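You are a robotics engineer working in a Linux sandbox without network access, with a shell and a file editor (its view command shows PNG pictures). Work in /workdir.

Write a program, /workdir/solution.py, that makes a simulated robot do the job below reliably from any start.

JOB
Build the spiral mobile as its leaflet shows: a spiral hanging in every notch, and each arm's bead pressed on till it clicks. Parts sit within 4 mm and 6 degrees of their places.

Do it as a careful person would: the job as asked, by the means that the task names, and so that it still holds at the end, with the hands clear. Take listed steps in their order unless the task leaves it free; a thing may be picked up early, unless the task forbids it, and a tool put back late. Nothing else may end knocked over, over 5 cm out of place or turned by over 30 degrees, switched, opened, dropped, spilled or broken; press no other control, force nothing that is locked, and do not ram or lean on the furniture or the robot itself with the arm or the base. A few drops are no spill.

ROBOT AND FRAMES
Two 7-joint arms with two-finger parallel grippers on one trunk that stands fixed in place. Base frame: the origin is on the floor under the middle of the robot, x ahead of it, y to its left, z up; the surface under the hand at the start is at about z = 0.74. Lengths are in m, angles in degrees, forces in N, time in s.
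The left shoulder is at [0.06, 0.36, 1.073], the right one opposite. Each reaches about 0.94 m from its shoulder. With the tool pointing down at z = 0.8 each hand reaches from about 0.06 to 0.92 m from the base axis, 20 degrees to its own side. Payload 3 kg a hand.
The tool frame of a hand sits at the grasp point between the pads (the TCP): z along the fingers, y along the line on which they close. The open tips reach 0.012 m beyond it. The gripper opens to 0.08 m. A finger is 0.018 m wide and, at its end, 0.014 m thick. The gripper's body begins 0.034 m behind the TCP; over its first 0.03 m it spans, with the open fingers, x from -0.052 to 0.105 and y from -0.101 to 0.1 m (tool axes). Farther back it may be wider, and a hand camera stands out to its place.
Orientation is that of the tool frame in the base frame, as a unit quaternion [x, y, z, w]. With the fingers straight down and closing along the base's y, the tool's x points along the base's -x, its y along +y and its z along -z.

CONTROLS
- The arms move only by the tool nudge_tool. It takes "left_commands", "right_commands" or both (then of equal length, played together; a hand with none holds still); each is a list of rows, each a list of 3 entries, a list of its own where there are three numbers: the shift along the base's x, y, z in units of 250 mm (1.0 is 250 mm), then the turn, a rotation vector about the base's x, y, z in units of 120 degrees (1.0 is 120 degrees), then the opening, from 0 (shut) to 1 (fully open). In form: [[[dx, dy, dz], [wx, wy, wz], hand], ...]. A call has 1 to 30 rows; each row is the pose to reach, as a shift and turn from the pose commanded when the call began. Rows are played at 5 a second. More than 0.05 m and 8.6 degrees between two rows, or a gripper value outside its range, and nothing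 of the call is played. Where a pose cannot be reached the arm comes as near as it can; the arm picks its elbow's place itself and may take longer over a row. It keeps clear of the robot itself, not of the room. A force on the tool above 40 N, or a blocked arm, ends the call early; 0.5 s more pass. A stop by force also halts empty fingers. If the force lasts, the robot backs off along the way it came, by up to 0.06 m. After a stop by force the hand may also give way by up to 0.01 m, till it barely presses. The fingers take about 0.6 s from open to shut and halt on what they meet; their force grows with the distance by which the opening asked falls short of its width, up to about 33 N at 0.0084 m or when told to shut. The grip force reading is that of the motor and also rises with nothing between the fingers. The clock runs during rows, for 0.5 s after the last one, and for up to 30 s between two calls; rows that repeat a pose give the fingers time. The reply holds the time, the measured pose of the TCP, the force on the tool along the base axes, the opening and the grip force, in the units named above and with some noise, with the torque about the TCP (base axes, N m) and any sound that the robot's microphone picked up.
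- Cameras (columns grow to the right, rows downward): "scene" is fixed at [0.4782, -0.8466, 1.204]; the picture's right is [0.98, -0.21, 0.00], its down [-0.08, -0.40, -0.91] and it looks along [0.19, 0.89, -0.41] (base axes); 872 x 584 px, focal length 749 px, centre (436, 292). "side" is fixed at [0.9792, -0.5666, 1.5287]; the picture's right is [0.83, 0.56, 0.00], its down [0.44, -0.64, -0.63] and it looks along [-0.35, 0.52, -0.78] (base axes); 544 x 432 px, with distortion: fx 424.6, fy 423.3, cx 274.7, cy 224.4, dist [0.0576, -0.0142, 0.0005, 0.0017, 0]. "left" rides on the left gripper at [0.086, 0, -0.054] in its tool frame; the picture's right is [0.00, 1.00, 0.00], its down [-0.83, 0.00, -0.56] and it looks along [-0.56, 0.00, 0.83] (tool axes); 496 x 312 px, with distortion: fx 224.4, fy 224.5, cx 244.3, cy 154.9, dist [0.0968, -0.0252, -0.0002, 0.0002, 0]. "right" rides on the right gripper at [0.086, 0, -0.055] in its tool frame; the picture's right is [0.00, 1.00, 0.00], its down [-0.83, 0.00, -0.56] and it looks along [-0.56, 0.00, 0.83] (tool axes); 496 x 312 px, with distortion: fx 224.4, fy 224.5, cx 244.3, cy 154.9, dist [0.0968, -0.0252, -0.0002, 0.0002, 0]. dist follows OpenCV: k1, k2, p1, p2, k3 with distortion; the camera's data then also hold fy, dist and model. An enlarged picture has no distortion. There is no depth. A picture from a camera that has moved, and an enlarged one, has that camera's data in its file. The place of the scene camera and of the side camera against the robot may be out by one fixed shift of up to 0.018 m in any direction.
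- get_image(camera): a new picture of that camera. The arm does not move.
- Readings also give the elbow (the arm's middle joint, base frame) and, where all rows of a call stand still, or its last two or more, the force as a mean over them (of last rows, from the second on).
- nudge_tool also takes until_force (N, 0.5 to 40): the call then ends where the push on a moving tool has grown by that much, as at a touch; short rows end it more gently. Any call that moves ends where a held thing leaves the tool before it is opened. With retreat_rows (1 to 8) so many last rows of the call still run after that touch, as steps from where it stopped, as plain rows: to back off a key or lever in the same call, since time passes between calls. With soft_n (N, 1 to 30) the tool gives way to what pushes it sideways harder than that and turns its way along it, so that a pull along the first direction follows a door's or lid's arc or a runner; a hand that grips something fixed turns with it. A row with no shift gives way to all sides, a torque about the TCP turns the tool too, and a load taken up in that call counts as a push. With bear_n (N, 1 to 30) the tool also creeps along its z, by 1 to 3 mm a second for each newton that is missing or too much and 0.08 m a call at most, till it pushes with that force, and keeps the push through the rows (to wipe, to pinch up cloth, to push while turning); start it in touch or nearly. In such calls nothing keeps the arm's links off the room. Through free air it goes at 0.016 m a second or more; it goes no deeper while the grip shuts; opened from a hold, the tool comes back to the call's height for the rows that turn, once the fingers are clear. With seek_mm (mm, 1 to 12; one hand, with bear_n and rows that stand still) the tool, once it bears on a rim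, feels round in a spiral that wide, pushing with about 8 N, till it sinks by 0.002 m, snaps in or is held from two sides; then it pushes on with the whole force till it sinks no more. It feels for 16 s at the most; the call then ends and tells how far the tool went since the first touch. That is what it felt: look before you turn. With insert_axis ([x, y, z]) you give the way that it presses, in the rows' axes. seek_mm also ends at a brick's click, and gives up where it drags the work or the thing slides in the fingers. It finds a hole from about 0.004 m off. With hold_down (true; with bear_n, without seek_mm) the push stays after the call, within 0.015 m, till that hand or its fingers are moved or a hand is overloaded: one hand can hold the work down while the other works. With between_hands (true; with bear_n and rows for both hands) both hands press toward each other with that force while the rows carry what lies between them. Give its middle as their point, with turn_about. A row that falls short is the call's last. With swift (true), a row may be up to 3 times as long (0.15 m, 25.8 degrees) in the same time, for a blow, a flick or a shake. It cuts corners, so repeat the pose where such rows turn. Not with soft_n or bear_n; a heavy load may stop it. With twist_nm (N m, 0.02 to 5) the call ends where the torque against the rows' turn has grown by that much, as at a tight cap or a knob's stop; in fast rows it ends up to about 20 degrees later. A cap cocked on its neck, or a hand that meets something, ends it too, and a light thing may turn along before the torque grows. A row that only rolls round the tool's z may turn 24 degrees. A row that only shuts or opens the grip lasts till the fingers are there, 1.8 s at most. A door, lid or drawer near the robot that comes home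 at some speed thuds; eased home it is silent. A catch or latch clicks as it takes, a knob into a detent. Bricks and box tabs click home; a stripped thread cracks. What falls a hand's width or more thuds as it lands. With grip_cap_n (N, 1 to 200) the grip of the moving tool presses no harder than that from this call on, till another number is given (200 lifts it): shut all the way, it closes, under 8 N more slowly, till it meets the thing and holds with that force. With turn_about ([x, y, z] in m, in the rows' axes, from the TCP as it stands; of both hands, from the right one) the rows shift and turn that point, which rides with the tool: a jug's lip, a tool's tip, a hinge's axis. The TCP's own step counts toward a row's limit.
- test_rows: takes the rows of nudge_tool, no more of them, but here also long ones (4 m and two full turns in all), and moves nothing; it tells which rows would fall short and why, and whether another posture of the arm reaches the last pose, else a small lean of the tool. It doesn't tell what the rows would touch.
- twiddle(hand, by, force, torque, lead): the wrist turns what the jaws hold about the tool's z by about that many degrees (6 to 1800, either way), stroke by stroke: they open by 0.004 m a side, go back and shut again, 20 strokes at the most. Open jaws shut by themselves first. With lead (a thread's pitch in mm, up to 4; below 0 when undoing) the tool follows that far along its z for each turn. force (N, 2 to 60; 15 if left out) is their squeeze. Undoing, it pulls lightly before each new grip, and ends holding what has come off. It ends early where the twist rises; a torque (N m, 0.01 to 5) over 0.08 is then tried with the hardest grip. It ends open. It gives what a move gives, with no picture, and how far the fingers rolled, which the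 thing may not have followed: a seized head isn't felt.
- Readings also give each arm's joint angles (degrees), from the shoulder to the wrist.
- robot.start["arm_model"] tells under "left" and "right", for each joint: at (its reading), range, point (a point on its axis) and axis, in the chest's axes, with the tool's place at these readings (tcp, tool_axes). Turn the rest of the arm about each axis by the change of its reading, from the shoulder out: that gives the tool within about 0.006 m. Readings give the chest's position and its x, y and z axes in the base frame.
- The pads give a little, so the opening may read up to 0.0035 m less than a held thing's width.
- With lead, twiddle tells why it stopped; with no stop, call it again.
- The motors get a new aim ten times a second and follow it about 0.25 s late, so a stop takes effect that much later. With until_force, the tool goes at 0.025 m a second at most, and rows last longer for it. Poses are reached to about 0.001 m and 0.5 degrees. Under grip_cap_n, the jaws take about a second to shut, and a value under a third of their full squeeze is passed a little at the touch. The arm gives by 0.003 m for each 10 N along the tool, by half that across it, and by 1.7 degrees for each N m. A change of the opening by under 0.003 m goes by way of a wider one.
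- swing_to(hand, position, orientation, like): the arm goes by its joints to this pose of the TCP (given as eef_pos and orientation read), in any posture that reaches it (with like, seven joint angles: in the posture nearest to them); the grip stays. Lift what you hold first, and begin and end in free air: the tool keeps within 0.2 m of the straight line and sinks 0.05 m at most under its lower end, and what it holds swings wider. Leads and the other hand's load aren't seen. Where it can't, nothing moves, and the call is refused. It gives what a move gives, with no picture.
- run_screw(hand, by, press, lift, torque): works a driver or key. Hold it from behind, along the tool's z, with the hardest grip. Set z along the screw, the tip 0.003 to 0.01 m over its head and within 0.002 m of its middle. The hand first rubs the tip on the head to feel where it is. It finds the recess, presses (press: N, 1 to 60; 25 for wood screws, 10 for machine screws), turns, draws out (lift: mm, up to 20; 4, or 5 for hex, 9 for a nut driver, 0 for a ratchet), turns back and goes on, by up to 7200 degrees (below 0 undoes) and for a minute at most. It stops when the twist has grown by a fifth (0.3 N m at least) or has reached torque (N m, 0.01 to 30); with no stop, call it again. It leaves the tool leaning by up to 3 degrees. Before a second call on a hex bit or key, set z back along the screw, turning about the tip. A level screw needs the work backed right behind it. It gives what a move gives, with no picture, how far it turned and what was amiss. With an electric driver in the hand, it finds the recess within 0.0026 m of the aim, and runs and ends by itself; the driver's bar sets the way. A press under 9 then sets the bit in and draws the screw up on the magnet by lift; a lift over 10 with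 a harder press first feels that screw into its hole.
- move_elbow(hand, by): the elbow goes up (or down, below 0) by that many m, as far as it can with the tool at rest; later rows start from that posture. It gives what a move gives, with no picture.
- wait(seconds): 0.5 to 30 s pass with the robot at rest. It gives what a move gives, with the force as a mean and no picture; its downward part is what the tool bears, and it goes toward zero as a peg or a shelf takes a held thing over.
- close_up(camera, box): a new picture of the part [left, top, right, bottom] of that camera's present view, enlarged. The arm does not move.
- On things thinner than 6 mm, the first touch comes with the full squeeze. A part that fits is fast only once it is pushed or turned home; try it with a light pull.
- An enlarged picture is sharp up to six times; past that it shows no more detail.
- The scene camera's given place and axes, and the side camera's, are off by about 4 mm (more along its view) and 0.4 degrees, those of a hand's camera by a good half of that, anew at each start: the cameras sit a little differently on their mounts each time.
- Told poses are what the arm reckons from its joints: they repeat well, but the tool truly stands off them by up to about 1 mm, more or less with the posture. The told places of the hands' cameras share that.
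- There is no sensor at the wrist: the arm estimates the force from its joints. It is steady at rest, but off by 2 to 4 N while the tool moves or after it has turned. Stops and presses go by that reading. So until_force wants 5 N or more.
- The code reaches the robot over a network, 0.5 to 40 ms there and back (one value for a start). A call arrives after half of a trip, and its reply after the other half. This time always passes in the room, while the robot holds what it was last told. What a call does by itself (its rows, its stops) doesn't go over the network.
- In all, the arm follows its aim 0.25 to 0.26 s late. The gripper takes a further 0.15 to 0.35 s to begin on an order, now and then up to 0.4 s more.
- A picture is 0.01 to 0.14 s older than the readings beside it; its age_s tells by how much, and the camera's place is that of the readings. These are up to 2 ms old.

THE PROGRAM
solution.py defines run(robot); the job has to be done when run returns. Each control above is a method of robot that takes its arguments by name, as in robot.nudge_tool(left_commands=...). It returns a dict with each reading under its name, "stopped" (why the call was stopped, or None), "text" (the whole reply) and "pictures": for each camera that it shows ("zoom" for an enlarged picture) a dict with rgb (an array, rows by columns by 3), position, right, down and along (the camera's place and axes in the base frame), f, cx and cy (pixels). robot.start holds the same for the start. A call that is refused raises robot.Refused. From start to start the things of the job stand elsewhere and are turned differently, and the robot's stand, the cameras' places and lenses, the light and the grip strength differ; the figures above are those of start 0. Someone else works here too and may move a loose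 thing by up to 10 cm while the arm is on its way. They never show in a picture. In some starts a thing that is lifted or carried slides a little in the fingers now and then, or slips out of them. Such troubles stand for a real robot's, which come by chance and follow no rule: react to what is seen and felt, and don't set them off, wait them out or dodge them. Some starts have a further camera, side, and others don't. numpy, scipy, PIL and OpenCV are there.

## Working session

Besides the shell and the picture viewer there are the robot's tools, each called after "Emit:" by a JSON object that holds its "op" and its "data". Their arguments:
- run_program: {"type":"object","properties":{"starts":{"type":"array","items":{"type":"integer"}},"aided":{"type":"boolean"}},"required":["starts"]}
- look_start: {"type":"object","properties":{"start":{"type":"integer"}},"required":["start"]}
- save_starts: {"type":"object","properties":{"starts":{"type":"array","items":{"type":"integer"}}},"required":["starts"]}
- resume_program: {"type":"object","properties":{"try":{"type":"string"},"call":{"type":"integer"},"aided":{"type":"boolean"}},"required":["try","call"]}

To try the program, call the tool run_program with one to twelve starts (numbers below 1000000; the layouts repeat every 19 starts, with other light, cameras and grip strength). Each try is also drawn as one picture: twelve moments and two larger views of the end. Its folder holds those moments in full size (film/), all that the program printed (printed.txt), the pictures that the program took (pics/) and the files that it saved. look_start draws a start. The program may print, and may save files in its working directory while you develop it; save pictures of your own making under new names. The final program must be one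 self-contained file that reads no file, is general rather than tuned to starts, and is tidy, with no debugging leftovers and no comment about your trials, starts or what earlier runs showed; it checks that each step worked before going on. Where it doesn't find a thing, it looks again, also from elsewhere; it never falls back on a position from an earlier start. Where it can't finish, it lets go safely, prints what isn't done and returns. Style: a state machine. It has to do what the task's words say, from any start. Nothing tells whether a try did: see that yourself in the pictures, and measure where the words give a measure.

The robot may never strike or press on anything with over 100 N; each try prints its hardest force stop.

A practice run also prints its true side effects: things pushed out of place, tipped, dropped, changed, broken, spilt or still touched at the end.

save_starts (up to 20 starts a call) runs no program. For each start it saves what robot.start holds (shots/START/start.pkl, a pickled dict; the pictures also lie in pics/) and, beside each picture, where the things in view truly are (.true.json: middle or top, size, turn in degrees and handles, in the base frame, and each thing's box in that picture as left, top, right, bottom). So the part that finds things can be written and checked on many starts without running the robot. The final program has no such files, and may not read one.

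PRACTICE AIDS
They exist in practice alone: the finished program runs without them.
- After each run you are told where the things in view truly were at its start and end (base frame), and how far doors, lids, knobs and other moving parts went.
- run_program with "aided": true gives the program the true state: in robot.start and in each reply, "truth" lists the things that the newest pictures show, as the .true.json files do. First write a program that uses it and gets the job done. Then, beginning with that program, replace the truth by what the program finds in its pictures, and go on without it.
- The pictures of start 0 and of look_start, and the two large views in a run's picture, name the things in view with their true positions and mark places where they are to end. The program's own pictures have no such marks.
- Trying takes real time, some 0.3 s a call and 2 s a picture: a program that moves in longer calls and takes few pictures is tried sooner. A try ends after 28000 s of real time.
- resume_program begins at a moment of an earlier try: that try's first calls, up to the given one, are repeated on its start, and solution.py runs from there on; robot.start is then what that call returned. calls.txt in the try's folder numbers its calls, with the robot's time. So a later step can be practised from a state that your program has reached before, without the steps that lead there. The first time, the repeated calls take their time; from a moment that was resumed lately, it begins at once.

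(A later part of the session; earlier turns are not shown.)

```bash
cd /workdir && cat src/h_work.py
```

```text
# ---------------------------------------------------------------- skills that the steps share

# Where a hand looks over the table from: x, y to its own side, z, and the tool's lean.
REST = (0.46, 0.47, 1.10, 0, -10)
OUTLOOKS = [(0.50, 0.33, 1.10, 0, -10), (0.68, 0.30, 1.06, 0, -5), (0.66, 0.04, 1.07, 0, 0),
            (0.50, 0.04, 1.09, 0, -10), (0.48, 0.20, 1.04, 0, -25), (0.74, 0.22, 1.04, 0, -12),
            (0.62, 0.46, 1.04, 0, -15), (0.72, 0.42, 1.03, 0, 0), (0.66, 0.14, 1.08, -70, -5),
            (0.56, -0.06, 1.08, 0, -15), (0.44, 0.42, 1.06, 0, -25)]
# How far (m, degrees) a part may be off where it was seen: lying, in its own axes; held, in the tool's axes.
LYING_PLAY = {"post": ((0, 0.002, 0.002), (1.5, 0, 0)), "hub": ((0.002, 0.002, 0), (0, 0, 3)),
              "arm": ((0.002, 0.0015, 0), (0, 0, 1)), "spiral": ((0.002, 0.002, 0.0005), (6, 3, 0)),
              "bead": ((0.002, 0.002, 0), 0)}
HELD_PLAY = {"post": ((0.005, 0.0007, 0.005), (1, 4, 1)), "hub": ((0.003, 0.0007, 0.003), (1, 4, 1)),
             "arm": ((0.003, 0.0005, 0.0015), (0, 4, 1.5)), "spiral": ((0.003, 0.001, 0.002), (10, 5, 3)),
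             "bead": ((0.0004, 0.0005, 0.002), 0)}
SLID_PLAY = ((0.007, 0.0007, 0.007), (4, 10, 4)), ((0.0007, 0.0007, 0.006), 0)
SQUEEZE = {"spiral": (20,), "bead": (6, 200)}
HUB_GRIP = 0.026


def anyhow(held):
    return True


def as_held(thing, tool):
    """A lying part in the frame of the tool that takes it: a post foot first, a bead turned like the tool."""
    pose = tool.inverse() * (flat(thing.pose.p, tool.yaw) if thing.kind == "bead" and lies_well(thing) else thing.pose)
    if thing.kind == "post":
        axis = unit(pose.R[:, 2] * [1, 0, 1]) * (-1 if pose.R[2, 2] > 0 else 1)
        pose = Pose(pose.p, np.c_[np.cross(Y, axis), Y, axis])
    return thing.at(pose.shifted(-Y * pose.p[1]))


def on_table(thing):
    body = body_of([thing])
    return np.min(body[:, 2] - body[:, 3]) < TABLE + 0.004 and (thing.kind == "hub" or thing.middle[2] < TABLE + 0.02)


def sits_firmly(held):
    """Whether a held part still has its bulk between the pads."""
    body = body_of([held])
    return held.kind in ("hub", "spiral") or np.min(np.linalg.norm(body[:, :3] - Z * 0.003, axis=1)) < 0.0075


class Workshop:
    def __init__(self, robot):
        link, self.world = Link(robot), World()
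        self.left, self.right = self.hands = [Hand(link, name, self.world.last_seen) for name in HANDS]
        self.place, self.blocked, self.at_hub, self.shaken = None, [], False, False
        self.searches, self.doubts = Counter(), 0

    @property
    def mobile(self):
        return self.world.mobile

    @property
    def site(self):
        """Where the mobile stands, or is to stand."""
        return self.mobile.foot.p if self.mobile.post else self.place

    def other(self, hand):
        return self.left if hand is self.right else self.right

    def nearest_hands(self, point):
        return sorted(self.hands, key=lambda hand: norm(point - hand.chain.shoulder))

    def travel(self, hand, goal, posture=None):
        if hand is self.right:
            self.release_hub()
        posture = hand.chain.posture(goal) if posture is None else posture
        if posture is None:
            raise Trouble(f"the {hand.name} hand doesn't reach there")
        hand.travel(goal, posture, np.vstack([self.world.obstacles(), self.other(hand).body()]), self.world.hazard)

    def visit(self, hand, outlook):
        x, y, z, azimuth, tilt = outlook
        goal = Pose([x, y * SIDE[hand.name], z], lean(azimuth * SIDE[hand.name], tilt))
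        if norm(goal.p - hand.pose.p) > 0.01:
            self.travel(hand, goal)

    def park(self, hand):
        """Takes a hand out of the other's way. One that holds something stays over the table if it can."""
        if hand.held and self.mobile.post:
            places = corners(np.arange(0.46, 0.72, 0.04), SIDE[hand.name] * np.arange(0.1, 0.46, 0.04), (TABLE + 0.2,))
            places = places[self.world.floor.inland(places) > 0.06]
            for place in [hand.pose.p, *sorted(places, key=lambda place: norm(place - hand.pose.p))]:
                goal = Pose(place, hand.pose.R)
                q = hand.chain.solve(goal, hand.read("joint angles"))
                if q is None or np.min((hand.chain.body(q, OPEN)[:, 1] - self.site[1]) * SIDE[hand.name]) < 0.2:
                    continue
                if norm(place - hand.pose.p) < 0.001:
                    return
                if hand.clearance(q, self.world.obstacles()) > 0.02:
                    return self.travel(hand, goal, q)
        self.visit(hand, REST)
        hand.resting = hand.body()

    @contextmanager
    def leaving(self, hand, way_out, opening=None):
        """However the work in a tight place ends, the hand backs out, with its fingers open if they are empty."""
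        try:
            yield
        finally:
            if opening and not hand.held:
                hand.grip(opening)
            hand.go(way_out, pace=0.012)

    def look(self, hand, points=None, margin=0.006):
        """A view that knows what the other hand and a held part cover."""
        view = hand.look(points, margin)
        view.screens = np.vstack([self.other(hand).body(), hand.cargo() + [0, 0, 0, 0.001]])
        return view

    def observe(self, hand, mapping=False):
        return self.world.take_in(self.look(hand), mapping)

    def stand_for(self, hand, eye, point):
        """A pose and posture of the hand with its camera at the eye and the point well in its picture, or None."""
        bearing, obstacles = azimuth_of(point - hand.chain.shoulder), self.world.obstacles()
        leans = [lean(bearing + aside, tilt, ahead) for aside in (0, 30, -30, 60, -60, 90, -90)
                 for tilt, ahead in ((-8, False), (-22, False), (4, True), (18, True), (34, True), (50, True))]
        for R in [R for R in leans if R @ hand.camera.R @ unit([0, -0.14, 1]) @ unit(point - eye) > 0.955][:5]:
            goal = Pose(eye - R @ hand.camera.p, R)
            q = hand.chain.posture(goal) if hand_gap(goal, OPEN, obstacles) > 0.02 else None
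            if q is not None and hand.clearance(q, obstacles) > 0.02:
                return goal, q
        return None

    def vantages(self, hand, point, screens):
        """Up to three stands from which the hand sees a point from different sides, the steepest first."""
        rays = [Z] + [unit(Z + heading(azimuth) * slope) for slope in (0.3, 0.65, 1.0) for azimuth in range(0, 360, 45)]
        stands, taken = [], []
        while rays and len(stands) < 3:
            ray = min(rays, key=lambda ray: sum(ray @ old for old in taken) + (ray[2] < 0.8) if taken else -ray[2])
            eyes = [point + ray * far for far in (0.25, 0.36) if self.world.in_sight(point, point + ray * far, screens)]
            stand = next(filter(None, (self.stand_for(hand, eye, point) for eye in eyes)), None)
            rays = [other for other in rays if other @ ray < (0.95 if stand else 0.999)]
            if stand:
                stands.append(stand)
                taken.append(ray)
        return stands

    def leads(self, hand, part):
        """The places at which the hand's camera now shows something like the part, and where none is known."""
        view = self.look(hand)
        standing = self.world.standing()
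        view.screens = np.vstack([view.screens, standing[standing[:, 2] > TABLE + FOOT_H + 0.015]])
        return [self.world.resting_point(middle, view.pose.p)
                for score, middle, _ in find_rods([view], part, self.world.unexplained) if score > 0.4]

    def examine(self, part, point):
        """Looks at a place from several sides, and takes in the parts of this sort there. Gives further leads."""
        reach, body = RODS[part.kind][0] + 0.045, body_of(self.mobile.parts()) + [0, 0, 0, 0.003]
        screens = body[body[:, 2] > point[2] + 0.005]
        views, leads = [], []
        for hand in self.nearest_hands(point):
            for stand in [] if hand.held or len(views) > 1 else self.vantages(hand, point, screens):
                self.park(self.other(hand))
                hand.grip(OPEN)
                self.travel(hand, *stand)
                leads = leads or self.leads(hand, part)
                views.append(self.look(hand, point, reach))
                views[-1].screens = np.vstack([views[-1].screens, screens])
        if len(views) > 1:
            for thing in find_fallen(views, part, lambda points: off_path(points, point, point) < reach):
                if thing.kind == "bead" and 40 < askew("bead", thing.pose.R[2]) < 55:
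                    # So slight a tip is hard to tell, and every third time the bead is tried as it lies.
                    self.doubts += 1
                    thing = thing if self.doubts % 3 else thing.at(Pose(thing.pose.p))
                self.world.forget(thing)
                self.world.things.append(thing)
        return leads

    def missing(self, name):
        known = self.world.things + self.mobile.parts() + [hand.held for hand in self.hands if hand.held]
        return sum(thing.name == name for thing in known) < PARTS[name]

    def search(self, name):
        """Looks for a missing part where it was last, and then wherever an outlook shows something like it.

        Places where other things stood from the start come last.
        """
        *colour, kind = name.split()
        part, outlooks, tried = Thing(kind, Pose(), *colour), list(product(OUTLOOKS, self.hands)), []
        last = self.world.last_seen.get(name)
        leads = [] if last is None else self.examine(
            part, self.world.resting_point(np.r_[last[:2], TABLE + RODS[kind][2]], last + Z))
        while self.missing(name) and (leads or outlooks) and len(tried) < 10:
            leads = [lead for lead in leads if all(norm(lead - old) > 0.03 for old in tried)]
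            due = [lead for lead in leads if self.world.floor.room(lead)[0] > 0 or len(outlooks) < len(OUTLOOKS)]
            if due:
                tried.append(due[0])
                leads += self.examine(part, due[0])
            elif outlooks:
                outlook, hand = outlooks.pop(0)
                if not hand.held:
                    self.park(self.other(hand))
                    hand.grip(OPEN)
                    self.visit(hand, outlook)
                    leads += self.leads(hand, part)
        self.searches[name] = self.searches[name] + 1 if self.missing(name) and not self.world.named(name) else 0

    def find(self, name):
        """The loose parts of that name. If none is known it is looked for, also with the mobile turned aside."""
        for aside in (0, 45) if self.mobile.arms else (0,):
            if not self.world.named(name) and self.searches[name] < 3:
                if aside:
                    self.turn_to(self.mobile.hub.yaw + aside)
                self.search(name)
        if not self.world.named(name):
            raise Trouble(f"no {name} is to be seen")
        return self.world.named(name)

    def grasp_for(self, hand, thing, for_use, accept=anyhow, mobile=None):
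        obstacles = np.vstack([self.world.obstacles(thing, mobile), self.other(hand).resting + [0, 0, 0, FREE]])

        def fresh(tool):
            return all(norm(tool.p - old.p) > 0.004 or norm(turn_of(tool.R @ old.R.T)) > 4 for old in self.blocked)
        return best_grasp(hand.chain, thing, for_use, obstacles,
                          lambda tool: fresh(tool) and accept(as_held(thing, tool)))

    def close_in(self, hand, thing, for_use, accept):
        """Hovers over a part, following it if it has been moved. Gives the part as measured there, and its grasp."""
        for _ in range(4):
            grasp = self.grasp_for(hand, thing, for_use, accept)
            if grasp is None:
                raise Trouble(f"the {thing.name} can't be taken as it lies")
            self.travel(hand, backed(grasp.tool, HOVER), grasp.posture)
            seen = [other for other in self.observe(hand) if other.name == thing.name and thing.merit < SURE]
            nearest = min(seen, key=lambda other: norm(other.middle - thing.middle), default=None)
            moved = nearest is None or norm(nearest.middle - thing.middle) > 0.015
            guess = thing if moved else nearest
            pose, support = guess.fitted(*LYING_PLAY[thing.kind], [self.look(hand, extent(guess))])
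            self.world.forget(guess)
            if support > (0.3 if thing.merit >= SURE else 0.45 if not moved else 0.8 if nearest else 0.6):
                thing = guess.at(pose if lies_well(guess) == lies_well(guess.at(pose)) else guess.pose)
                self.world.things.append(thing)
                tool, _ = min(grasps(thing, for_use), key=lambda way: norm(way[0].p - grasp.tool.p) * 1000
                              + norm(turn_of(way[0].R @ grasp.tool.R.T)))
                final = check_grasp(hand.chain, tool, (grasp.opening,), self.world.obstacles(thing), 0.0005,
                                    hand.read("joint angles"))
                if final and norm(turn_of(tool.R @ grasp.tool.R.T)) < 15:
                    return thing, final
            elif moved and nearest:
                thing = min(self.world.named(thing.name), key=lambda other: norm(other.middle - nearest.middle))
            else:
                break
        raise Trouble(f"the {thing.name} isn't where it was seen")

    def take(self, hand, thing, for_use, accept=anyhow):
        self.park(self.other(hand))
        hand.grip(OPEN)
        thing, grasp = self.close_in(hand, thing, for_use, accept)
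        hand.grip(grasp.opening)
        hand.go(backed(grasp.tool, 0.06))
        with self.leaving(hand, backed(grasp.tool, 0.05), grasp.opening):
            self.world.forget(thing)
            if hand.go(grasp.tool, touch=10):
                if hand.pose.p[2] > grasp.tool.p[2] + (0.003 if for_use else 0.007):
                    self.blocked = self.blocked[-8:] + [grasp.tool]
                    raise Trouble(f"the fingers met something above the {thing.name}")
                hand.step(Z * 0.001)
            held = as_held(thing, hand.pose)
            for force in SQUEEZE.get(thing.kind, (200,)):
                hand.grip(0, force)
            least, most = GRIPPED[thing.kind]
            if not least < hand.read("opening") < most:
                self.blocked = self.blocked[-8:] + [grasp.tool]
                raise Trouble(f"the fingers missed the {thing.name}")
            hand.held, hand.taken_from = held, thing.at(hand.pose * held.pose)

    def inspect(self, hand):
        """Measures how the held part sits in the fingers; one that has slid too far is put back, to be taken anew."""
        load = hand.load
        view = hand.look(extent(load), 0.012)
        pose, support = load.fitted(*HELD_PLAY[load.kind], [view], hand.pose)
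        if support < 0.7:
            slid, slid_support = load.fitted(*SLID_PLAY[load.kind == "bead"], [view], hand.pose)
< truncated lines 279-285 >
...s")

    def user_of(self, thing):
        return self.left if thing.kind in ("spiral", "bead") else self.right

    def usable(self, thing, accept=anyhow):
        """Whether the hand that builds a part in will be able to take it where it lies, when its turn comes."""
        hand = self.user_of(thing)
        if norm((thing.middle - hand.chain.shoulder)[:2]) > 0.8:
            return False
        thing = thing if lies_well(thing) else thing.at(flat(thing.pose.p, thing.pose.yaw))
        grasp = self.grasp_for(hand, thing, True, accept, self.mobile.when_due(thing.kind, self.site, 0))
        return bool(grasp) and grasp.gap > 0.006

    def movable(self, thing, accept=anyhow):
        """Whether the mobile will let any hand at a part, when its turn comes."""
        for yaw, hand in product((0, 45), self.hands):
            obstacles = self.world.standing(self.mobile.when_due(thing.kind, self.site, yaw))
            grasp = best_grasp(hand.chain, thing, False, obstacles)
            if grasp and grasp.gap > 0.006:
                return True
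        return False

    def way_to_lay(self, hand, held, lying, suits, accept=anyhow, first=()):
        """The nearest free spot to where a part lay that suits and where the hand can lay it, with the hand's grasp."""
        others = np.vstack([self.world.obstacles(lying), self.other(hand).resting + [0, 0, 0, FREE]])
        if not lies_well(lying):
            lying = lying.at(Pose(lying.pose.p, righting(lying, lying.pose.R @ held.pose.R.T)[0] @ lying.pose.R))
        tried = []
        for spot in [*first, *self.world.spots(lying, self.site)]:
            apart = 0.05 + len(tried) / 2000
            if any(norm(spot.pose.p - old.pose.p) + norm(spot.middle - old.middle) < apart for old in tried):
                continue
            tried.append(spot)
            for spin in (0, 45, -45, 90, -90, 135, -135, 180) if held.kind in ("bead", "hub") else (0,):
                spun = spot.at(Pose(spot.pose.p, turn(Z * spin) @ spot.pose.R))
                tool = spun.pose * held.pose.inverse()
                tool.p[2] = max(tool.p[2], lowest(tool.R))
                grasp = check_grasp(hand.chain, tool, (GRIPPED[held.kind][1] + 0.014,), others,
                                    0.002 if spot in first else 0.006)
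                if grasp:
                    if suits(spun, accept):
                        return spun, grasp
                    break
        return None

    def lay_down(self, hand, way):
        """Lays the held part down. It counts as missing till it has been looked at."""
        if way is None:
            raise Trouble(f"there is no room to lay the {hand.held.name} down")
        spot, grasp = way
        self.park(self.other(hand))
        self.travel(hand, backed(grasp.tool, HOVER), grasp.posture)
        with self.leaving(hand, backed(grasp.tool, HOVER)):
            if hand.go(grasp.tool, touch=7) and hand.pose.p[2] > grasp.tool.p[2] + 0.016:
                hand.lay_over(grasp.tool)
            if hand.pose.p[2] > grasp.tool.p[2] + 0.035:
                raise Trouble(f"something lies where the {spot.name} was to go")
            hand.grip(grasp.opening)

    def put_back(self, hand):
        lying = hand.taken_from
        first = [lying] if lying.merit < SURE else []
        self.lay_down(hand, self.way_to_lay(hand, hand.held, lying, self.movable, first=first))

    def best_take(self, hands, things, for_use, accept, yaws):
        """The hand and the part with most room, at the first of the hub's yaws (None: as it is) that leaves enough."""
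        best, best_gap = None, -1
        for yaw, hand, thing in product(yaws, hands, things):
            yaw = None if yaw is None or abs(wrap(yaw - self.mobile.hub.yaw)) < 8 else yaw
            grasp = self.grasp_for(hand, thing, for_use, accept, None if yaw is None else self.mobile.turned(yaw))
            if grasp and grasp.gap > best_gap + 0.002:
                best, best_gap = (hand, thing, yaw, grasp), grasp.gap
            if best_gap > 0.005:
                break
        return best

    def yaws_aside(self):
        asides = {0: (), 4: (45, -22, 22)}.get(len(self.mobile.arms), (45, -45, 90, -90, 180))
        return [None] + [self.mobile.hub.yaw + aside for aside in asides]

    def relay(self, thing, accept=anyhow):
        """Lays a part to where it can be built in from, or else out of the way. Tells whether there was a way."""
        for suits, hand in product((self.usable, self.movable), self.nearest_hands(thing.middle)):
            way = not hand.held and self.best_take([hand], [thing], False, anyhow, self.yaws_aside())
            if way and (suits == self.usable or thing.merit >= SURE or not self.mobile.post):
                _, _, yaw, grasp = way
                held = as_held(thing, grasp.tool)
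                if self.way_to_lay(hand, held, thing.at(grasp.tool * held.pose), suits, accept):
                    if yaw is not None:
                        self.turn_to(yaw)
                    self.take(hand, thing, False)
                    way = self.way_to_lay(hand, hand.held, hand.taken_from, suits, accept)
                    if way is None:
                        self.put_back(hand)
                    else:
                        self.lay_down(hand, way)
                        if thing.merit < SURE:
                            self.world.things.append(way[0])
                    return True
        return False

    def stroke(self, thing, points, shift, azimuths, follows):
        """Sets shut fingertips on one of these points of a part and draws them along; the part follows by that share.

        Tells whether a hand could.
        """
        hands = [hand for hand in self.nearest_hands(thing.middle) if not hand.held]
        for yaw in self.yaws_aside():
            obstacles = self.world.obstacles(thing, None if yaw is None else self.mobile.turned(yaw))
            for hand, tilt, point, azimuth, ahead in product(hands, (0, 20), points, azimuths, (True, False)):
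                R = lean(azimuth, tilt, ahead)
                tool = Pose(point + Z * (lowest(R) - TABLE), R)
                start = check_grasp(hand.chain, tool, (0,), obstacles, 0.004)
                further = [tool.shifted(shift * share) for share in (1, 0.5)]
                if start and all(check_grasp(hand.chain, at, (0,), obstacles, 0.004, start.posture) for at in further):
                    if yaw is not None:
                        self.turn_to(yaw)
                    self.park(self.other(hand))
                    self.travel(hand, backed(tool, HOVER), start.posture)
                    self.world.forget(thing)
                    self.world.last_seen[thing.name] = thing.middle + shift * follows
                    hand.stroke(tool, shift)
                    return True
        return False

    def roll(self, thing):
        """Rolls a spiral toward where its ring lies level and it has more room. Tells whether there was a way."""
        if thing.kind != "spiral" or not on_table(thing):
            return False
        angles = [angle for angle in np.array([-180, 0, 180]) - roll_of(thing) if 12 < abs(angle) < 195]
        shifts = [heading(thing.pose.yaw - 90) * np.radians(angle) * COIL_R for angle in angles]
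        for shift in sorted(shifts, key=lambda shift: norm(shift) / 10 - min(self.world.room(thing, shift), 0.02)):
            if self.world.can_slide(thing, shift):
                shift = unit(shift) * (min(norm(shift), 0.022) + 0.002)
                points = thing.pose(np.outer((0.08, 0.06, 0.105), -X)) + Z * COIL_R - shift / 2
                if self.stroke(thing, points, 2 * shift, thing.pose.yaw + np.array([0, 180]), 0.5):
                    return True
        return False

    def drag(self, thing):
        """Draws a part, a round one lengthwise, to where it has more room. Tells whether there was a way."""
        if thing.kind == "bead" or not on_table(thing):
            return False
        body, axis = body_of([thing]), thing.pose.R[:, 2 if thing.kind == "post" else 0]
        ways = [axis, -axis] if thing.kind in ("arm", "spiral") else [heading(azimuth) for azimuth in range(0, 360, 30)]
        bulk = thing.pose(-X * 0.08) if thing.kind == "spiral" else thing.middle
        middle = np.r_[bulk[:2], np.max(body[:, 2] + body[:, 3])]

        def ease(shift):
            from_post, *reaches = distance.cdist([(middle + shift)[:2]], [self.mobile.foot.p[:2]] + [
                hand.chain.shoulder[:2] for hand in self.hands])[0]
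            room = min(self.world.room(thing, shift), 0.05) + min(from_post, 0.2)
            return room - norm(shift) / 10 - 2 * max(min(reaches), 0.7)

        shifts = [unit(way * [1, 1, 0]) * far for way in ways for far in (0.04, 0.07, 0.1)]
        shifts = [shift for shift in shifts
                  if ease(shift) > ease(0 * shift) + 0.008 and self.world.can_slide(thing, shift)]
        for shift in sorted(shifts, key=ease, reverse=True)[:6]:
            ahead = axis * [1, 1, 0] * np.sign(axis @ shift)
            points = middle + np.outer((0,) if thing.kind == "hub" else (0.03, 0, -0.03), ahead)
            if self.stroke(thing, points, shift, range(0, 360, 30), 1.0):
                return True
        return False

    def free(self, thing, accept):
        """Makes a part easier to take: rolls it, lays or drags it elsewhere, or takes away what lies against it."""
        body = body_of([thing])
        neighbours = [other for other in self.world.things
                      if other is not thing and gap_between(body_of([other]), body) < 0.02]
        return (not lies_well(thing) and self.roll(thing) or self.relay(thing, accept) or self.drag(thing)
                or self.roll(thing) or any(self.relay(other) for other in neighbours))

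    def fetch(self, hand, name, yaws=(), accept=anyhow):
        """Has the hand hold a part of that name, with the hub at the first of these yaws that leaves it room."""
        if hand.held and hand.held.name != name:
            self.put_back(hand)
        if hand.held:
            return
        things = sorted(self.find(name), key=lambda part: norm(part.middle - self.mobile.foot.p) + (part.merit < 0.4))
        fallen = [thing for thing in things if thing.merit >= SURE and not lies_well(thing)]
        if not any(self.free(thing, accept) for thing in sorted(fallen, key=lambda thing: -thing.middle[2])):
            way = self.best_take([hand], things, True, accept, [*yaws[:1], None, *yaws[1:]])
            if way:
                _, thing, yaw, _ = way
                if yaw is not None:
                    self.turn_to(yaw)
                return self.take(hand, thing, True, accept)
            if not any(self.free(thing, accept) for thing in things if thing not in fallen):
                raise Trouble(f"the {name} can't be got at")
        raise Detour

    def fit_hub(self, views, shift, angle):
        mobile = self.mobile
        empty = [k for k in range(4) if k not in mobile.arms]
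        hidden = body_of([part for part in mobile.parts() if part.kind in ("arm", "spiral", "bead")])
        hub, support = fit_pose(lambda eye: hub_outline(eye, empty), mobile.hub, shift, angle, views, hidden)
        return hub if support > (0.4 if len(views) == 1 else 0.3) else None

    def view_hub(self, hand):
        """Measures the hub from where the hand is, and looks for it if it has been moved."""
        mobile = self.mobile
        for _ in range(2):
            hub = self.fit_hub([self.look(hand, mobile.hub(SIGNS * HUB / 2), 0.016)], (0.005, 0.005, 0.0004), (2, 2, 4))
            if hub:
                if norm((hub.p - mobile.foot.p)[:2]) > 0.012:
                    mobile.foot = flat([*hub.p[:2], mobile.foot.p[2]])
                return mobile.settle(hub)
            for hub in find_hubs(Classes(self.look(hand)), mobile.seat_of_hub().p[2]):
                if norm(hub.pose.p - mobile.hub.p) < 0.15:
                    mobile.foot = flat([*hub.pose.p[:2], mobile.foot.p[2]])
                    mobile.settle(flat(hub.pose.p, mobile.hub.yaw + wrap(hub.pose.yaw - mobile.hub.yaw, 90)))
        raise Trouble("the hub isn't where it was seen")

    def grip_hub(self, spin=0.0, quarters=range(4)):
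        """The right hand grips the hub from above, so that it can then turn by spin, and stands the post upright."""
        hand, mobile = self.right, self.mobile
        self.park(self.left)
        hand.grip(OPEN)

        def grip_pose(quarter, further=0.0):
            return Pose(mobile.hub(Z * HUB_GRIP), lean(mobile.hub.yaw + 90 * quarter + further))

        ways = []
        for quarter in quarters:
            path = [grip_pose(quarter, further) for further in np.linspace(0, spin * 1.1, 4)]
            q = hand.chain.posture(path[0].shifted(Z * 0.08), *path)
            if q is not None:
                ways.append((abs(q[6] - spin / 2 + 45), quarter, q))
        if not ways:
            raise Trouble("the hub is out of reach")
        _, quarter, q = min(ways, key=lambda way: way[0])
        self.travel(hand, grip_pose(quarter).shifted(Z * 0.08), q)
        self.view_hub(hand)
        hand.grip(0.07)
        hand.go(grip_pose(quarter).shifted(Z * 0.025))
        self.at_hub = True
        touched = hand.go(grip_pose(quarter), touch=8)
        if not touched:
            hand.grip(0)
        if touched or not GRIPPED["hub"][0] < hand.read("opening") < GRIPPED["hub"][1]:
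            self.release_hub()
            raise Trouble("the fingers missed the hub")
        if norm((mobile.foot.p - hand.pose.p)[:2]) > 0.001:
            hand.step((mobile.foot.p - hand.pose.p) * [1, 1, 0], pace=0.002)
        mobile.settle(mobile.turned(mobile.hub.yaw).hub)
        self.shaken = False

    def release_hub(self):
        if self.at_hub:
            self.right.grip(0.068)
            self.right.step(Z * 0.08, pace=0.012)
            self.at_hub = False
            self.right.grip(OPEN)

    def turn_to(self, yaw, tolerance=8.0):
        """Turns the whole mobile till the hub has this yaw, leaving the play of the post in its middle.

        After a trouble, which may have moved the mobile, the hub is measured and set upright in any case.
        """
        hand, mobile = self.right, self.mobile
        for _ in range(4):
            wanted = wrap(yaw - mobile.hub.yaw)
            if abs(wanted) < tolerance and not self.shaken:
                return
            self.grip_hub(wanted if abs(wanted) < 110 else wanted / 2)
            start, spin = hand.pose.yaw, wrap(yaw - mobile.hub.yaw) if abs(wanted) < 110 else wanted / 2
            try:
                hand.step(np.zeros(3), Z * (spin + 6 * np.sign(spin)))
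                hand.step(np.zeros(3), Z * wrap(start + spin - hand.pose.yaw))
            finally:
                mobile.settle(mobile.turned(mobile.hub.yaw + wrap(hand.pose.yaw - start)).hub)
                self.release_hub()
            self.view_hub(hand)
        raise Trouble("the mobile doesn't turn")
```

```bash
cd /workdir && sed -n 272,290p src/h_work.py && cat src/e_plan.py
```

```text
    def inspect(self, hand):
        """Measures how the held part sits in the fingers; one that has slid too far is put back, to be taken anew."""
        load = hand.load
        view = hand.look(extent(load), 0.012)
        pose, support = load.fitted(*HELD_PLAY[load.kind], [view], hand.pose)
        if support < 0.7:
            slid, slid_support = load.fitted(*SLID_PLAY[load.kind == "bead"], [view], hand.pose)
            if slid_support > support + 0.1:
                pose, support = slid, slid_support
        if support > 0.45:
            hand.held = load.at(hand.pose.inverse() * pose)
        if support <= 0.45 or not sits_firmly(hand.held):
            self.put_back(hand)
            raise Trouble(f"the {load.name} didn't sit right in the fingers")

    def user_of(self, thing):
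        return self.left if thing.kind in ("spiral", "bead") else self.right

    def usable(self, thing, accept=anyhow):
# ---------------------------------------------------------------- reach and clearance

def balls(points, radius):
    points = np.atleast_2d(points)
    return np.c_[points, np.broadcast_to(radius, len(points))]


def carried(pose, body):
    return np.c_[pose(body[:, :3]), body[:, 3]]


def gap_between(a, b):
    if not len(a) or not len(b):
        return 1.0
    return float(np.min(distance.cdist(a[:, :3], b[:, :3]) - a[:, 3:] - b[:, 3]))


# The forearm bulges toward the other arm. Its balls: back from the wrist, to that side, radius.
FOREARM = np.array([[0, 0, 0.058], [0, 0.045, 0.058], [0, 0.08, 0.056], [0.05, 0.085, 0.048], [0.10, 0.075, 0.046],
                    [0.15, 0.06, 0.052], [0.20, 0.02, 0.062], [0.25, 0, 0.06], [0.30, 0, 0.06]])
WRIST = np.vstack([balls(np.outer(np.linspace(-0.135, -0.28, 5), Z), 0.051),
                   balls(corners((0,), (-0.068, 0.068), (-0.122,)), 0.026)])
PALM = np.vstack([balls(corners((0,), np.linspace(-0.075, 0.075, 5), (-0.06, -0.08)), 0.034),
                  balls([[0.092, 0, -0.064], [0.06, 0, -0.085], [-0.03, 0, -0.083]], 0.026)])


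class Chain:
    """The joints of one arm, from the robot's own model."""

    def __init__(self, model, chest):
        self.at, self.limits = np.array(model["at"]), np.array(model["range"])
        self.points, self.axes = chest(model["point"]), unit(model["axis"]) @ chest.R.T
        self.tool = chest * Pose(model["tcp"], np.array(model["tool_axes"]).T)
        self.shoulder = self.points[0]
        self.back = np.sign(self.axes[4] @ (self.points[3] - self.points[4]))
        self.inward = -np.sign(self.shoulder[1] * self.axes[1, 1])

    def forward(self, q):
        """The tool's pose, and a point and the axis of each joint."""
        R, p, points, axes = np.eye(3), np.zeros(3), np.empty((7, 3)), np.empty((7, 3))
        for k in range(7):
            points[k], axes[k] = R @ self.points[k] + p, R @ self.axes[k]
            R = R @ turn(self.axes[k] * (q[k] - self.at[k]))
            p = points[k] - R @ self.points[k]
        return Pose(p, R) * self.tool, points, axes

    def links(self, q):
        """The tool's pose, and balls that cover the arm from the shoulder to the wrist."""
        tool, points, axes = self.forward(q)
        forearm = points[4] + FOREARM[:, :2] @ [self.back * axes[4], self.inward * axes[5]]
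        return tool, np.vstack([balls(np.linspace(points[0], points[2], 5), 0.075),
                                balls(points[3] + np.outer((-0.055, 0, 0.055), axes[3]), 0.065),
                                balls(forearm, FOREARM[:, 2]), balls((points[4] + tool(-Z * 0.207)) / 2, 0.054)])

    def body(self, q, opening):
        """Balls that cover the arm and its hand."""
        tool, links = self.links(q)
        fingers = balls(corners((0,), np.array([-1, 1]) * (opening / 2 + 0.01), (0, -0.02)), 0.017)
        return np.vstack([links, carried(tool, np.vstack([WRIST, PALM, fingers]))])

    def margin(self, q):
        """How many degrees a posture keeps from the joints' limits and from a stretched elbow."""
        return min(np.min(q - self.limits[:, 0]), np.min(self.limits[:, 1] - q), q[3] - 40)

    def solve(self, goal, q, settle=0):
        """The posture near q that reaches the goal, or None. Settling steps ease it away from the limits."""
        middle, half = self.limits.mean(1), np.ptp(self.limits, axis=1) / 2
        for k in range(settle + 25):
            tool, points, axes = self.forward(q)
            error = np.r_[goal.p - tool.p, 0.3 * np.radians(turn_of(goal.R @ tool.R.T))]
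            if k >= settle and norm(error) < 3e-4:
                return q if self.margin(q) > 6 else None
            J = np.vstack([np.cross(axes, tool.p - points).T, 0.3 * axes.T])
            inverse = J.T @ np.linalg.inv(J @ J.T + 2e-4 * np.eye(6))
            ease = -(k < settle) * (0.3 * ((q - middle) / half) ** 7 + 0.003 * np.eye(7)[2] * q[2])
            step = inverse @ error + ease - inverse @ (J @ ease)
            q = np.clip(q + np.degrees(step) * min(1, 0.35 / (np.abs(step).max() + 1e-9)), *self.limits.T)
        return None

    def swung(self, q):
        """This posture, and then those for the same tool pose with the elbow ever further out."""
        goal = self.forward(q)[0]
        for _ in range(6):
            yield q
            tool, points, axes = self.forward(q)
            free = np.linalg.svd(np.vstack([np.cross(axes, tool.p - points).T, axes.T]))[2][-1]
            out = np.cross(Z, goal.p - self.shoulder) * self.shoulder[1]
            q = self.solve(goal, q + 15 * free * np.sign((self.forward(q + free)[1][3] - points[3]) @ out))
            if q is None:
                return

    def posture(self, goal, *then):
        """A posture for the goal, elbow up, from which the further poses are reached too; or None."""
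        flange = goal(-Z * 0.207) - self.shoulder
        if norm(flange) > 0.8:
            return None
        best, best_merit = None, -1e9
        for twist, bend in ((0, 55), (-100, 70), (100, 70)):
            q = np.array([azimuth_of(flange) * self.axes[0, 2], 20, 0, 110, twist, bend, 0.0])
            tool, _, axes = self.forward(q)
            q[6] = np.clip(wrap(turn_of(goal.R @ tool.R.T) @ axes[6] + 45) - 45, *(self.limits[6] + [10, -10]))
            path = [self.solve(goal, q, 14)]
            for pose in then:
                path.append(None if path[-1] is None else self.solve(pose, path[-1]))
            if path[-1] is not None:
                merit = min(min(self.margin(q), 30, np.hypot(q[5], 0.3 * q[4])) for q in path) - abs(path[0][2]) / 10
                if merit > best_merit:
                    best, best_merit = path[0], merit
            if best_merit > 12 or (twist == 0 and goal.R[2, 2] < -0.95):
                break
        return best


def block(xs, ys, zs, pitch=0.0):
    low, high = np.sort([xs, ys, zs], axis=1).T
    return (low + high) / 2, (high - low) / 2, turn(Y * pitch)


HAND_BLOCKS = [block((-0.023, 0.023), (-0.101, 0.101), (-0.050, -0.034)),
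               block((-0.031, 0.031), (-0.103, 0.103), (-0.105, -0.050)),
               block((-0.053, 0.0), (-0.04, 0.04), (-0.104, -0.062)),
               block((0.083, 0.103), (-0.013, 0.013), (-0.078, -0.050), -45),
               block((0.027, 0.088), (-0.007, 0.007), (-0.0925, -0.0805), -26)]
# A finger's outline beside its pad, in steps: from and to along y, from and to along z.
FINGER = np.array([[0.0, 0.0145, -0.008, 0.012], [0.007, 0.0175, -0.013, -0.008], [0.007, 0.0205, -0.02, -0.013],
                   [0.007, 0.0235, -0.027, -0.02], [0.007, 0.027, -0.034, -0.027]])


def hand_gap(tool, opening, obstacles):
    """The least distance from a hand, with its camera and wrist, to the obstacles' balls and the table."""
    gap = min(tool(middle)[2] - np.abs(tool.R[2] @ R) @ half for middle, half, R in HAND_BLOCKS) - TABLE
    local = carried(tool.inverse(), obstacles)
    local = local[np.linalg.norm(local[:, :3] + Z * 0.14, axis=1) - local[:, 3] < 0.25]
    if not len(local):
        return min(gap, 0.1)
    for middle, half, R in HAND_BLOCKS:
        outside = np.maximum(np.abs((local[:, :3] - middle) @ R) - half, 0)
        gap = min(gap, np.min(np.linalg.norm(outside, axis=1) - local[:, 3]))
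    x, y, z = np.abs(local[:, :1]), np.abs(local[:, 1:2]) - opening / 2, local[:, 2:3]
    outside = np.sqrt(np.maximum(x - 0.0095, 0) ** 2 + (y - np.clip(y, *FINGER.T[:2])) ** 2
                      + (z - np.clip(z, *FINGER.T[2:])) ** 2)
    return min(gap, np.min(outside - local[:, 3:]), gap_between(WRIST, local))


def links_gap(links, obstacles):
    """The same for the arm from the elbow on, less a margin for its own choice of posture."""
    links = links[5:]
    return min(gap_between(links, obstacles), np.min(links[:, 2] - links[:, 3]) - TABLE) - 0.006


SIGNS = corners((-1, 0, 1), (-1, 0, 1), (-1, 0, 1))
BODIES = {
    "foot": np.vstack([balls(around(-Z * 0.008, r, n), 0.008) for r, n in ((0.063, 40), (0.04, 16))]
                      + [balls(around(-Z * 0.022, 0.063, 40), 0.008)]),
    "post": balls(np.linspace(-Z * 0.08, Z * 0.08, 17), 0.0115),
    "hub": np.vstack([balls(SIGNS * (HUB / 2 - 0.006), 0.007), balls(np.zeros(3), 0.022)]),
    "arm": balls(np.linspace(X * 0.003, X * 0.117, 20), 0.0045),
    "spiral": np.vstack([balls(np.linspace(-X * (COIL_FROM + 0.012), -X * (COIL_TO - 0.012), 9), COIL_R + 0.0005),
                         balls(around(np.zeros(3), RING_R, 10), 0.004)]),
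    "bead": balls(np.zeros(3), BEAD_R),
    "rack": balls(corners(np.linspace(0.016, 0.086, 8), np.linspace(-0.013, 0.013, 4), (-0.01,)), 0.007),
    "leaflet": balls(np.array([Y * y + CARD_UP * up + X * 0.008 for y in np.linspace(-0.2, 0.2, 21)
                               for up in np.linspace(0.005, CARD_HIGH - 0.01, 16)]), 0.011),
}


def body_of(things):
    return np.vstack([np.zeros((0, 4))] + [carried(thing.pose, BODIES[thing.kind]) for thing in things])


class Mobile:
    """What is built so far. Arm k sticks out of the hub's face at the hub's yaw + 90 k degrees."""

    def __init__(self, foot):
        self.foot, self.post, self.hub = foot, None, None
        self.arms, self.spirals, self.beads = set(), set(), set()

    def turned(self, yaw):
        """How it would stand, upright, with the hub at this yaw."""
        mobile = Mobile(flat(self.foot.p, yaw))
        mobile.post = mobile.seat_of_post()
        mobile.hub = mobile.seat_of_hub()
        mobile.arms, mobile.spirals, mobile.beads = self.arms, self.spirals, self.beads
        return mobile

    def when_due(self, kind, place, yaw):
        """How it will stand at that place when it is the turn of a part of this kind."""
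        mobile = Mobile(flat(place)).turned(yaw)
        if kind in ("spiral", "bead"):
            mobile.arms, mobile.spirals = set(range(4)), set(product(range(4), NOTCH))
        if kind == "hub":
            mobile.hub = None
        return self if kind == "post" else mobile

    def stand(self, post):
        """Takes in where the post was seen; the foot is under it."""
        self.post, self.foot = post, flat([*post(Z * (SOCKET_DEPTH - POST[2]) / 2)[:2], self.foot.p[2]], post.yaw)

    def settle(self, hub):
        """Takes in where the hub was seen; the post leans to it."""
        self.hub = hub
        self.post = Pose(self.seat_of_post().p + (hub.p - self.foot.p) * [0.5, 0.5, 0], hub.R)

    def seat_of_post(self):
        return self.foot * Pose(Z * (POST[2] / 2 - SOCKET_DEPTH))

    def seat_of_hub(self):
        return self.post * Pose(Z * (POST[2] / 2 - HUB_DEPTH + HUB[2] / 2))

    def seat_of_arm(self, k, droop=0.0):
        bottom = Pose(X * (HUB[0] / 2 - BORE_DEPTH) + Z * BORE_UP, turn(Y * droop))
        return self.hub * flat((0, 0, 0), 90 * k) * bottom * flat(X * ARM_LEN, 180)

    def arm(self, k):
        return self.seat_of_arm(k, 2.5)

    def parts(self):
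        stand = {"foot": self.foot, "post": self.post, "hub": self.hub}
        parts = [Thing(kind, pose) for kind, pose in stand.items() if pose]
        parts += [Thing("arm", self.arm(k)) for k in self.arms]
        parts += [Thing("spiral", hanging(self.arm(k), NOTCH[notch]), COLOURS[k] if notch == "outer" else "orange")
                  for k, notch in self.spirals]
        return parts + [Thing("bead", bead_seat(self.arm(k)), COLOURS[k]) for k in self.beads]


def hanging(arm, along, drop=RING_R - RING_TUBE - NOTCH_R):
    """The pose of a spiral whose ring is around the arm, so far from its tip and so far under its axis."""
    inward = heading(arm.yaw)
    return Pose(arm(X * along) - Z * drop, np.c_[Z, np.cross(-inward, Z), -inward])


def bead_seat(arm):
    return arm * Pose(X * (PIN_LEN - BEAD_LIES), np.c_[Z, Y, -X])


def lowest(R):
    """The height of the TCP at which the tips of a tool with these axes just clear the table."""
    return TABLE + 0.001 + np.abs(R[2]) @ [0.008, 0.02, 0.0125]


def askew(kind, up):
    """By how many degrees a part is tipped, given the room's upward direction in its own axes."""
    if kind in ("bead", "hub"):
        return np.degrees(np.arccos(np.clip(up[..., 2], -1, 1)))
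    return np.degrees(np.abs(np.arcsin(np.clip(up[..., 2 if kind == "post" else 0], -1, 1))))


def roll_of(spiral):
    return wrap(np.degrees(np.arctan2(*spiral.pose.R[2, 1:])), 180)


def lies_well(thing):
    """Whether a part lies in the posture in which it is taken for building in."""
    if thing.kind == "spiral" and abs(roll_of(thing)) > 13:
        return False
    return askew(thing.kind, thing.pose.R[2]) < {"bead": 40, "hub": 15, "spiral": 6}.get(thing.kind, 3.5)


def righting(thing, R):
    """The turn of a tool with these axes that best rights the part in its fingers, and the tip that remains."""
    tilts, start = np.radians(np.arange(-18, 55, 2)), np.arcsin(R[2, 0])
    ups = np.c_[np.sin(tilts), 0 * tilts, -np.cos(tilts)] @ R.T @ thing.pose.R
    left = np.maximum(askew(thing.kind, ups), 20 if thing.kind in ("bead", "hub") else 0)
    best = np.argmin(left + np.abs(tilts - start))
    return turn(R[:, 1] * np.degrees(tilts[best] - start)), left[best]


def grasps(thing, for_use):
    """Ways to take a lying part, best first, as (tool pose, openings): to build it in, or merely to move it."""
    pose, yaw, well, ways = thing.pose, thing.pose.yaw, lies_well(thing), []

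    def add(point, azimuths, tilts, ahead, openings, cost=0.0, rise=0.0):
        for azimuth, tilt in product(azimuths, tilts):
            R = lean(azimuth, tilt, ahead)
            height = max(point[2] + rise, lowest(R))
            back = heading(azimuth) * (height - point[2]) / 2 * (tilt > 36)
            effort = cost + abs(tilt - tilts[0]) / 10 + abs(wrap(azimuth)) / 150
            effort += 0 if well else max(righting(thing, R)[1], 35 * (thing.kind in ("bead", "hub"))) / 3
            ways.append((effort, Pose([*(point - back)[:2], height], R), openings))

    if for_use and not well:
        return []
    if thing.kind == "post":
        for along, shift in product((pose.R[:, 2], -pose.R[:, 2]), (0.0, -0.015, 0.015, -0.03)):
            point, azimuths = pose.p + along * shift, [azimuth_of(along)]
            if for_use:
                add(point, azimuths, (35, 28, 20), True, (0.04, 0.03), abs(shift) * 60)
            else:
                add(point, azimuths, (0, 10, 18), False, (0.04, 0.03), abs(shift) * 60)
                add(point + along * shift, azimuths, (0, 20), True, (0.04, 0.03), abs(shift) * 120 + 2)
    elif thing.kind == "hub":
        azimuths = [azimuth_of(side) + 90 * way for side in pose.R.T[:2] if abs(side[2]) < 0.5 for way in (1, -1)]
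        add(pose.p, azimuths, (0, 8, 15, 22), False, (0.078, 0.068), 0.0, 0.009)
        add(pose.p, azimuths, (0, 8, 15, 22) if well else (20, 36, 52), True, (0.078, 0.068), 1.0, 0.009 * well)
    elif thing.kind == "arm":
        tilts = (15, 8, 0, 20) if well and pose.p[2] > TABLE + ARM_LIES / 2 else (0, 8)
        add(pose(X * 0.0505), [yaw], tilts, False, (0.024, 0.018), rise=0.0025)
        for along, ahead in () if for_use else product((0.06, 0.045, 0.085, 0.1, 0.018, 0.113), (False, True)):
            add(pose(X * along), [yaw, yaw + 180], (0, 15, 30)[:2 + ahead], ahead, (0.024, 0.018, 0.014),
                1 + abs(along - 0.06) * 60 + ahead, 0.0035)
    elif thing.kind == "spiral":
        if for_use:
            add(pose(-X * 0.045), [yaw], (0, 5, 10), True, (0.046, 0.04, 0.035))
        for back, ahead in () if for_use else product((0.07, 0.09, 0.05, 0.11, 0.122), (True, False)):
            add(pose(-X * back), [yaw, yaw + 180], (0, 10, 20, 28, 45)[:4 + ahead], ahead, (0.046, 0.04, 0.035),
                abs(back - 0.07) * 30 + 0.5 * (not ahead))
    else:
        add(pose.p, np.arange(0, 360, 30), (0,), True, (0.04, 0.03))
        add(pose.p, np.arange(0, 360, 30), (0, 8, 15), False, (0.04, 0.03), 0.3)
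        if not for_use:
            add(pose.p, np.arange(-120, 121, 15), (22, 30, 42, 52), True, (0.04, 0.03, 0.025), 2.5)
    return [way[1:] for way in sorted(ways, key=lambda way: way[0])]


def backed(tool, far):
    """The tool on its way to or from a grasp: above it, or behind it if it leans much."""
    return tool.shifted(far * (Z if tool.R[2, 2] < -0.8 else -tool.R[:, 2]))


HOVER = 0.11
Grasp = namedtuple("Grasp", "tool opening posture gap")


def check_grasp(chain, tool, openings, obstacles, least=0.002, posture=None):
    """The grasp with its clearance, if the hand gets straight to it, in the given posture or any; else None."""
    gaps = [hand_gap(tool, opening, obstacles) for opening in openings]
    opening, gap = next(way for way in zip(openings, gaps) if way[1] > min(0.004, max(gaps) - 0.001))
    hover = backed(tool, HOVER)
    for height in np.arange(0.02, 0.22, 0.02):
        if gap < least:
            return None
        gap = min(gap, hand_gap(backed(tool, height), opening, obstacles))
    first = chain.posture(hover, tool) if posture is None else chain.solve(hover, posture)
    if first is None or gap < least:
        return None
    best, best_gap = None, least
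    for q in chain.swung(first) if posture is None else [first]:
        low = chain.solve(tool, q)
        if low is None or best_gap > 0.02:
            break
        arm_gap = min(links_gap(chain.links(between)[1], obstacles) for between in np.linspace(low, q, 3))
        if arm_gap > best_gap:
            best, best_gap = q, arm_gap
    return None if best is None else Grasp(tool, opening, best, min(gap, best_gap))


def best_grasp(chain, thing, for_use, obstacles, accept=lambda tool: True):
    """The first grasp with ample clearance, or else the clearest one."""
    best = None
    for tool, openings in grasps(thing, for_use):
        grasp = check_grasp(chain, tool, openings, obstacles, best.gap + 0.002 if best else 0.002)
        if grasp and accept(tool):
            best = grasp
            if best.gap > 0.006:
                break
    return best


class Floor:
    """A map of where the table is bare, apart from the mobile's own parts."""
    CELL, LOW = 0.005, np.array([0.3, -0.7])

    def __init__(self):
        self.grid = corners(0.3 + self.CELL * np.arange(150), -0.7 + self.CELL * np.arange(280), (TABLE,))
        self.bare = np.zeros(len(self.grid), bool)
        self.distance = self.from_edge = None

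    def add(self, classes):
        seen = classes.view.shows(self.grid, 2) & (np.linalg.norm(self.grid - classes.view.pose.p, axis=1) < 0.6)
        at = np.rint(classes.view.project(self.grid[seen])).astype(int)
        self.bare[seen] |= (classes.grey & (classes.value > 0.4))[at[:, 1], at[:, 0]]

    def finish(self, things, foot, leaflet):
        bare = self.bare.copy()
        rackless = [thing for thing in things if thing.pose.p[2] < TABLE + ARM_LIES - 0.002 or thing.kind == "hub"]
        for x, y, z, radius in body_of(rackless):
            bare |= np.hypot(self.grid[:, 0] - x, self.grid[:, 1] - y) < radius + 0.008 + 0.6 * (z - TABLE)
        bare |= np.linalg.norm((self.grid - foot.p)[:, :2], axis=1) < FOOT_R
        if leaflet:
            local = leaflet.pose.inverse()(self.grid)
            bare &= (local[:, 0] < 0) | (np.abs(local[:, 1]) > CARD_HALF)
        bare = ndimage.binary_closing(bare.reshape(150, 280), np.ones((2, 2)))
        self.distance, self.from_edge = (ndimage.distance_transform_edt(np.pad(mask, 1))[1:-1, 1:-1] * self.CELL
                                         for mask in (bare, ndimage.binary_fill_holes(bare)))

    def read(self, chart, points):
        at = (np.asarray(points)[..., :2] - self.LOW) / self.CELL
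        return ndimage.map_coordinates(chart, np.moveaxis(np.atleast_2d(at), -1, 0), order=1)

    def room(self, points):
        """The distance from these points to the table's edge or to the nearest foreign thing."""
        return self.read(self.distance, points)

    def inland(self, points):
        return self.read(self.from_edge, points)


def off_path(points, a, b):
    """The level distances of points from the straight way between a and b."""
    points, a, way = np.atleast_2d(points)[:, :2], a[:2], (b - a)[:2]
    share = np.clip((points - a) @ way / (way @ way + 1e-9), 0, 1)
    return np.linalg.norm(points - a - np.outer(share, way), axis=1)


def room_to_take(thing, places):
    """How far these places are from the hand and wrist that take a part, beyond what the mobile needs there."""
    grip, side, needed = {"spiral": (-0.045, 1, 0.175), "arm": (0.05, -1, 0.155), "bead": (0, 1, 0.165),
                          "hub": (0, -1, 0.125), "post": (0, -1, 0)}[thing.kind]
    grip = thing.pose(X * grip)
    return off_path(places, grip, grip + 0.09 * unit([0.06, 0.36 * side, grip[2]] - grip)) - needed


def in_the_way(thing, start, place, margin=0.0):
    """Whether a part lies where the foot is drawn along, or too near the mobile to be picked up later."""
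    body = body_of([thing])
    on_path = np.min(off_path(body, start, place) - body[:, 3]) < FOOT_R + 0.008 + margin
    return on_path or room_to_take(thing, place)[0] < margin


def choose_place(chain, floor, things, foot, leaflet):
    """Where the mobile is best built: in reach, over the table, and clear of the parts that are still to be picked."""
    places = corners(np.arange(0.57, 0.78, 0.01), np.arange(-0.22, 0.16, 0.01), (foot.p[2],))
    places = places[np.linalg.norm((places - chain.shoulder)[:, :2], axis=1) < 0.735]
    room = floor.room(np.linspace(foot.p, places, 12))
    cost = 3 * np.linalg.norm(places - foot.p, axis=1)
    cost += 100 * ((room.min(0) < np.minimum(FOOT_R + 0.005, room[0] - 0.003)) | (room[-1] < FOOT_R + 0.015))
    cost += 4 * np.mean([floor.room(places - X * back) < 0.01 for back in np.arange(0.12, 0.2, 0.01)], 0)
    if leaflet:
        cost += 100 * np.maximum(0, 0.14 + leaflet.pose.inverse()(places)[:, 0])
    for thing in things:
        if thing.kind != "post":
            moving = {"bead": 0.4, "hub": 0.7, "spiral": 3.0, "arm": 20.0}[thing.kind]
            wanted = {"spiral": 0.06, "arm": 0.03}.get(thing.kind)
            cramped = np.maximum(1 - room_to_take(thing, places) / wanted, 0) if wanted else 0
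            cost += np.where([in_the_way(thing, foot.p, place) for place in places], moving, 1.5 * cramped ** 2)
    return places[np.argmin(cost)]
```

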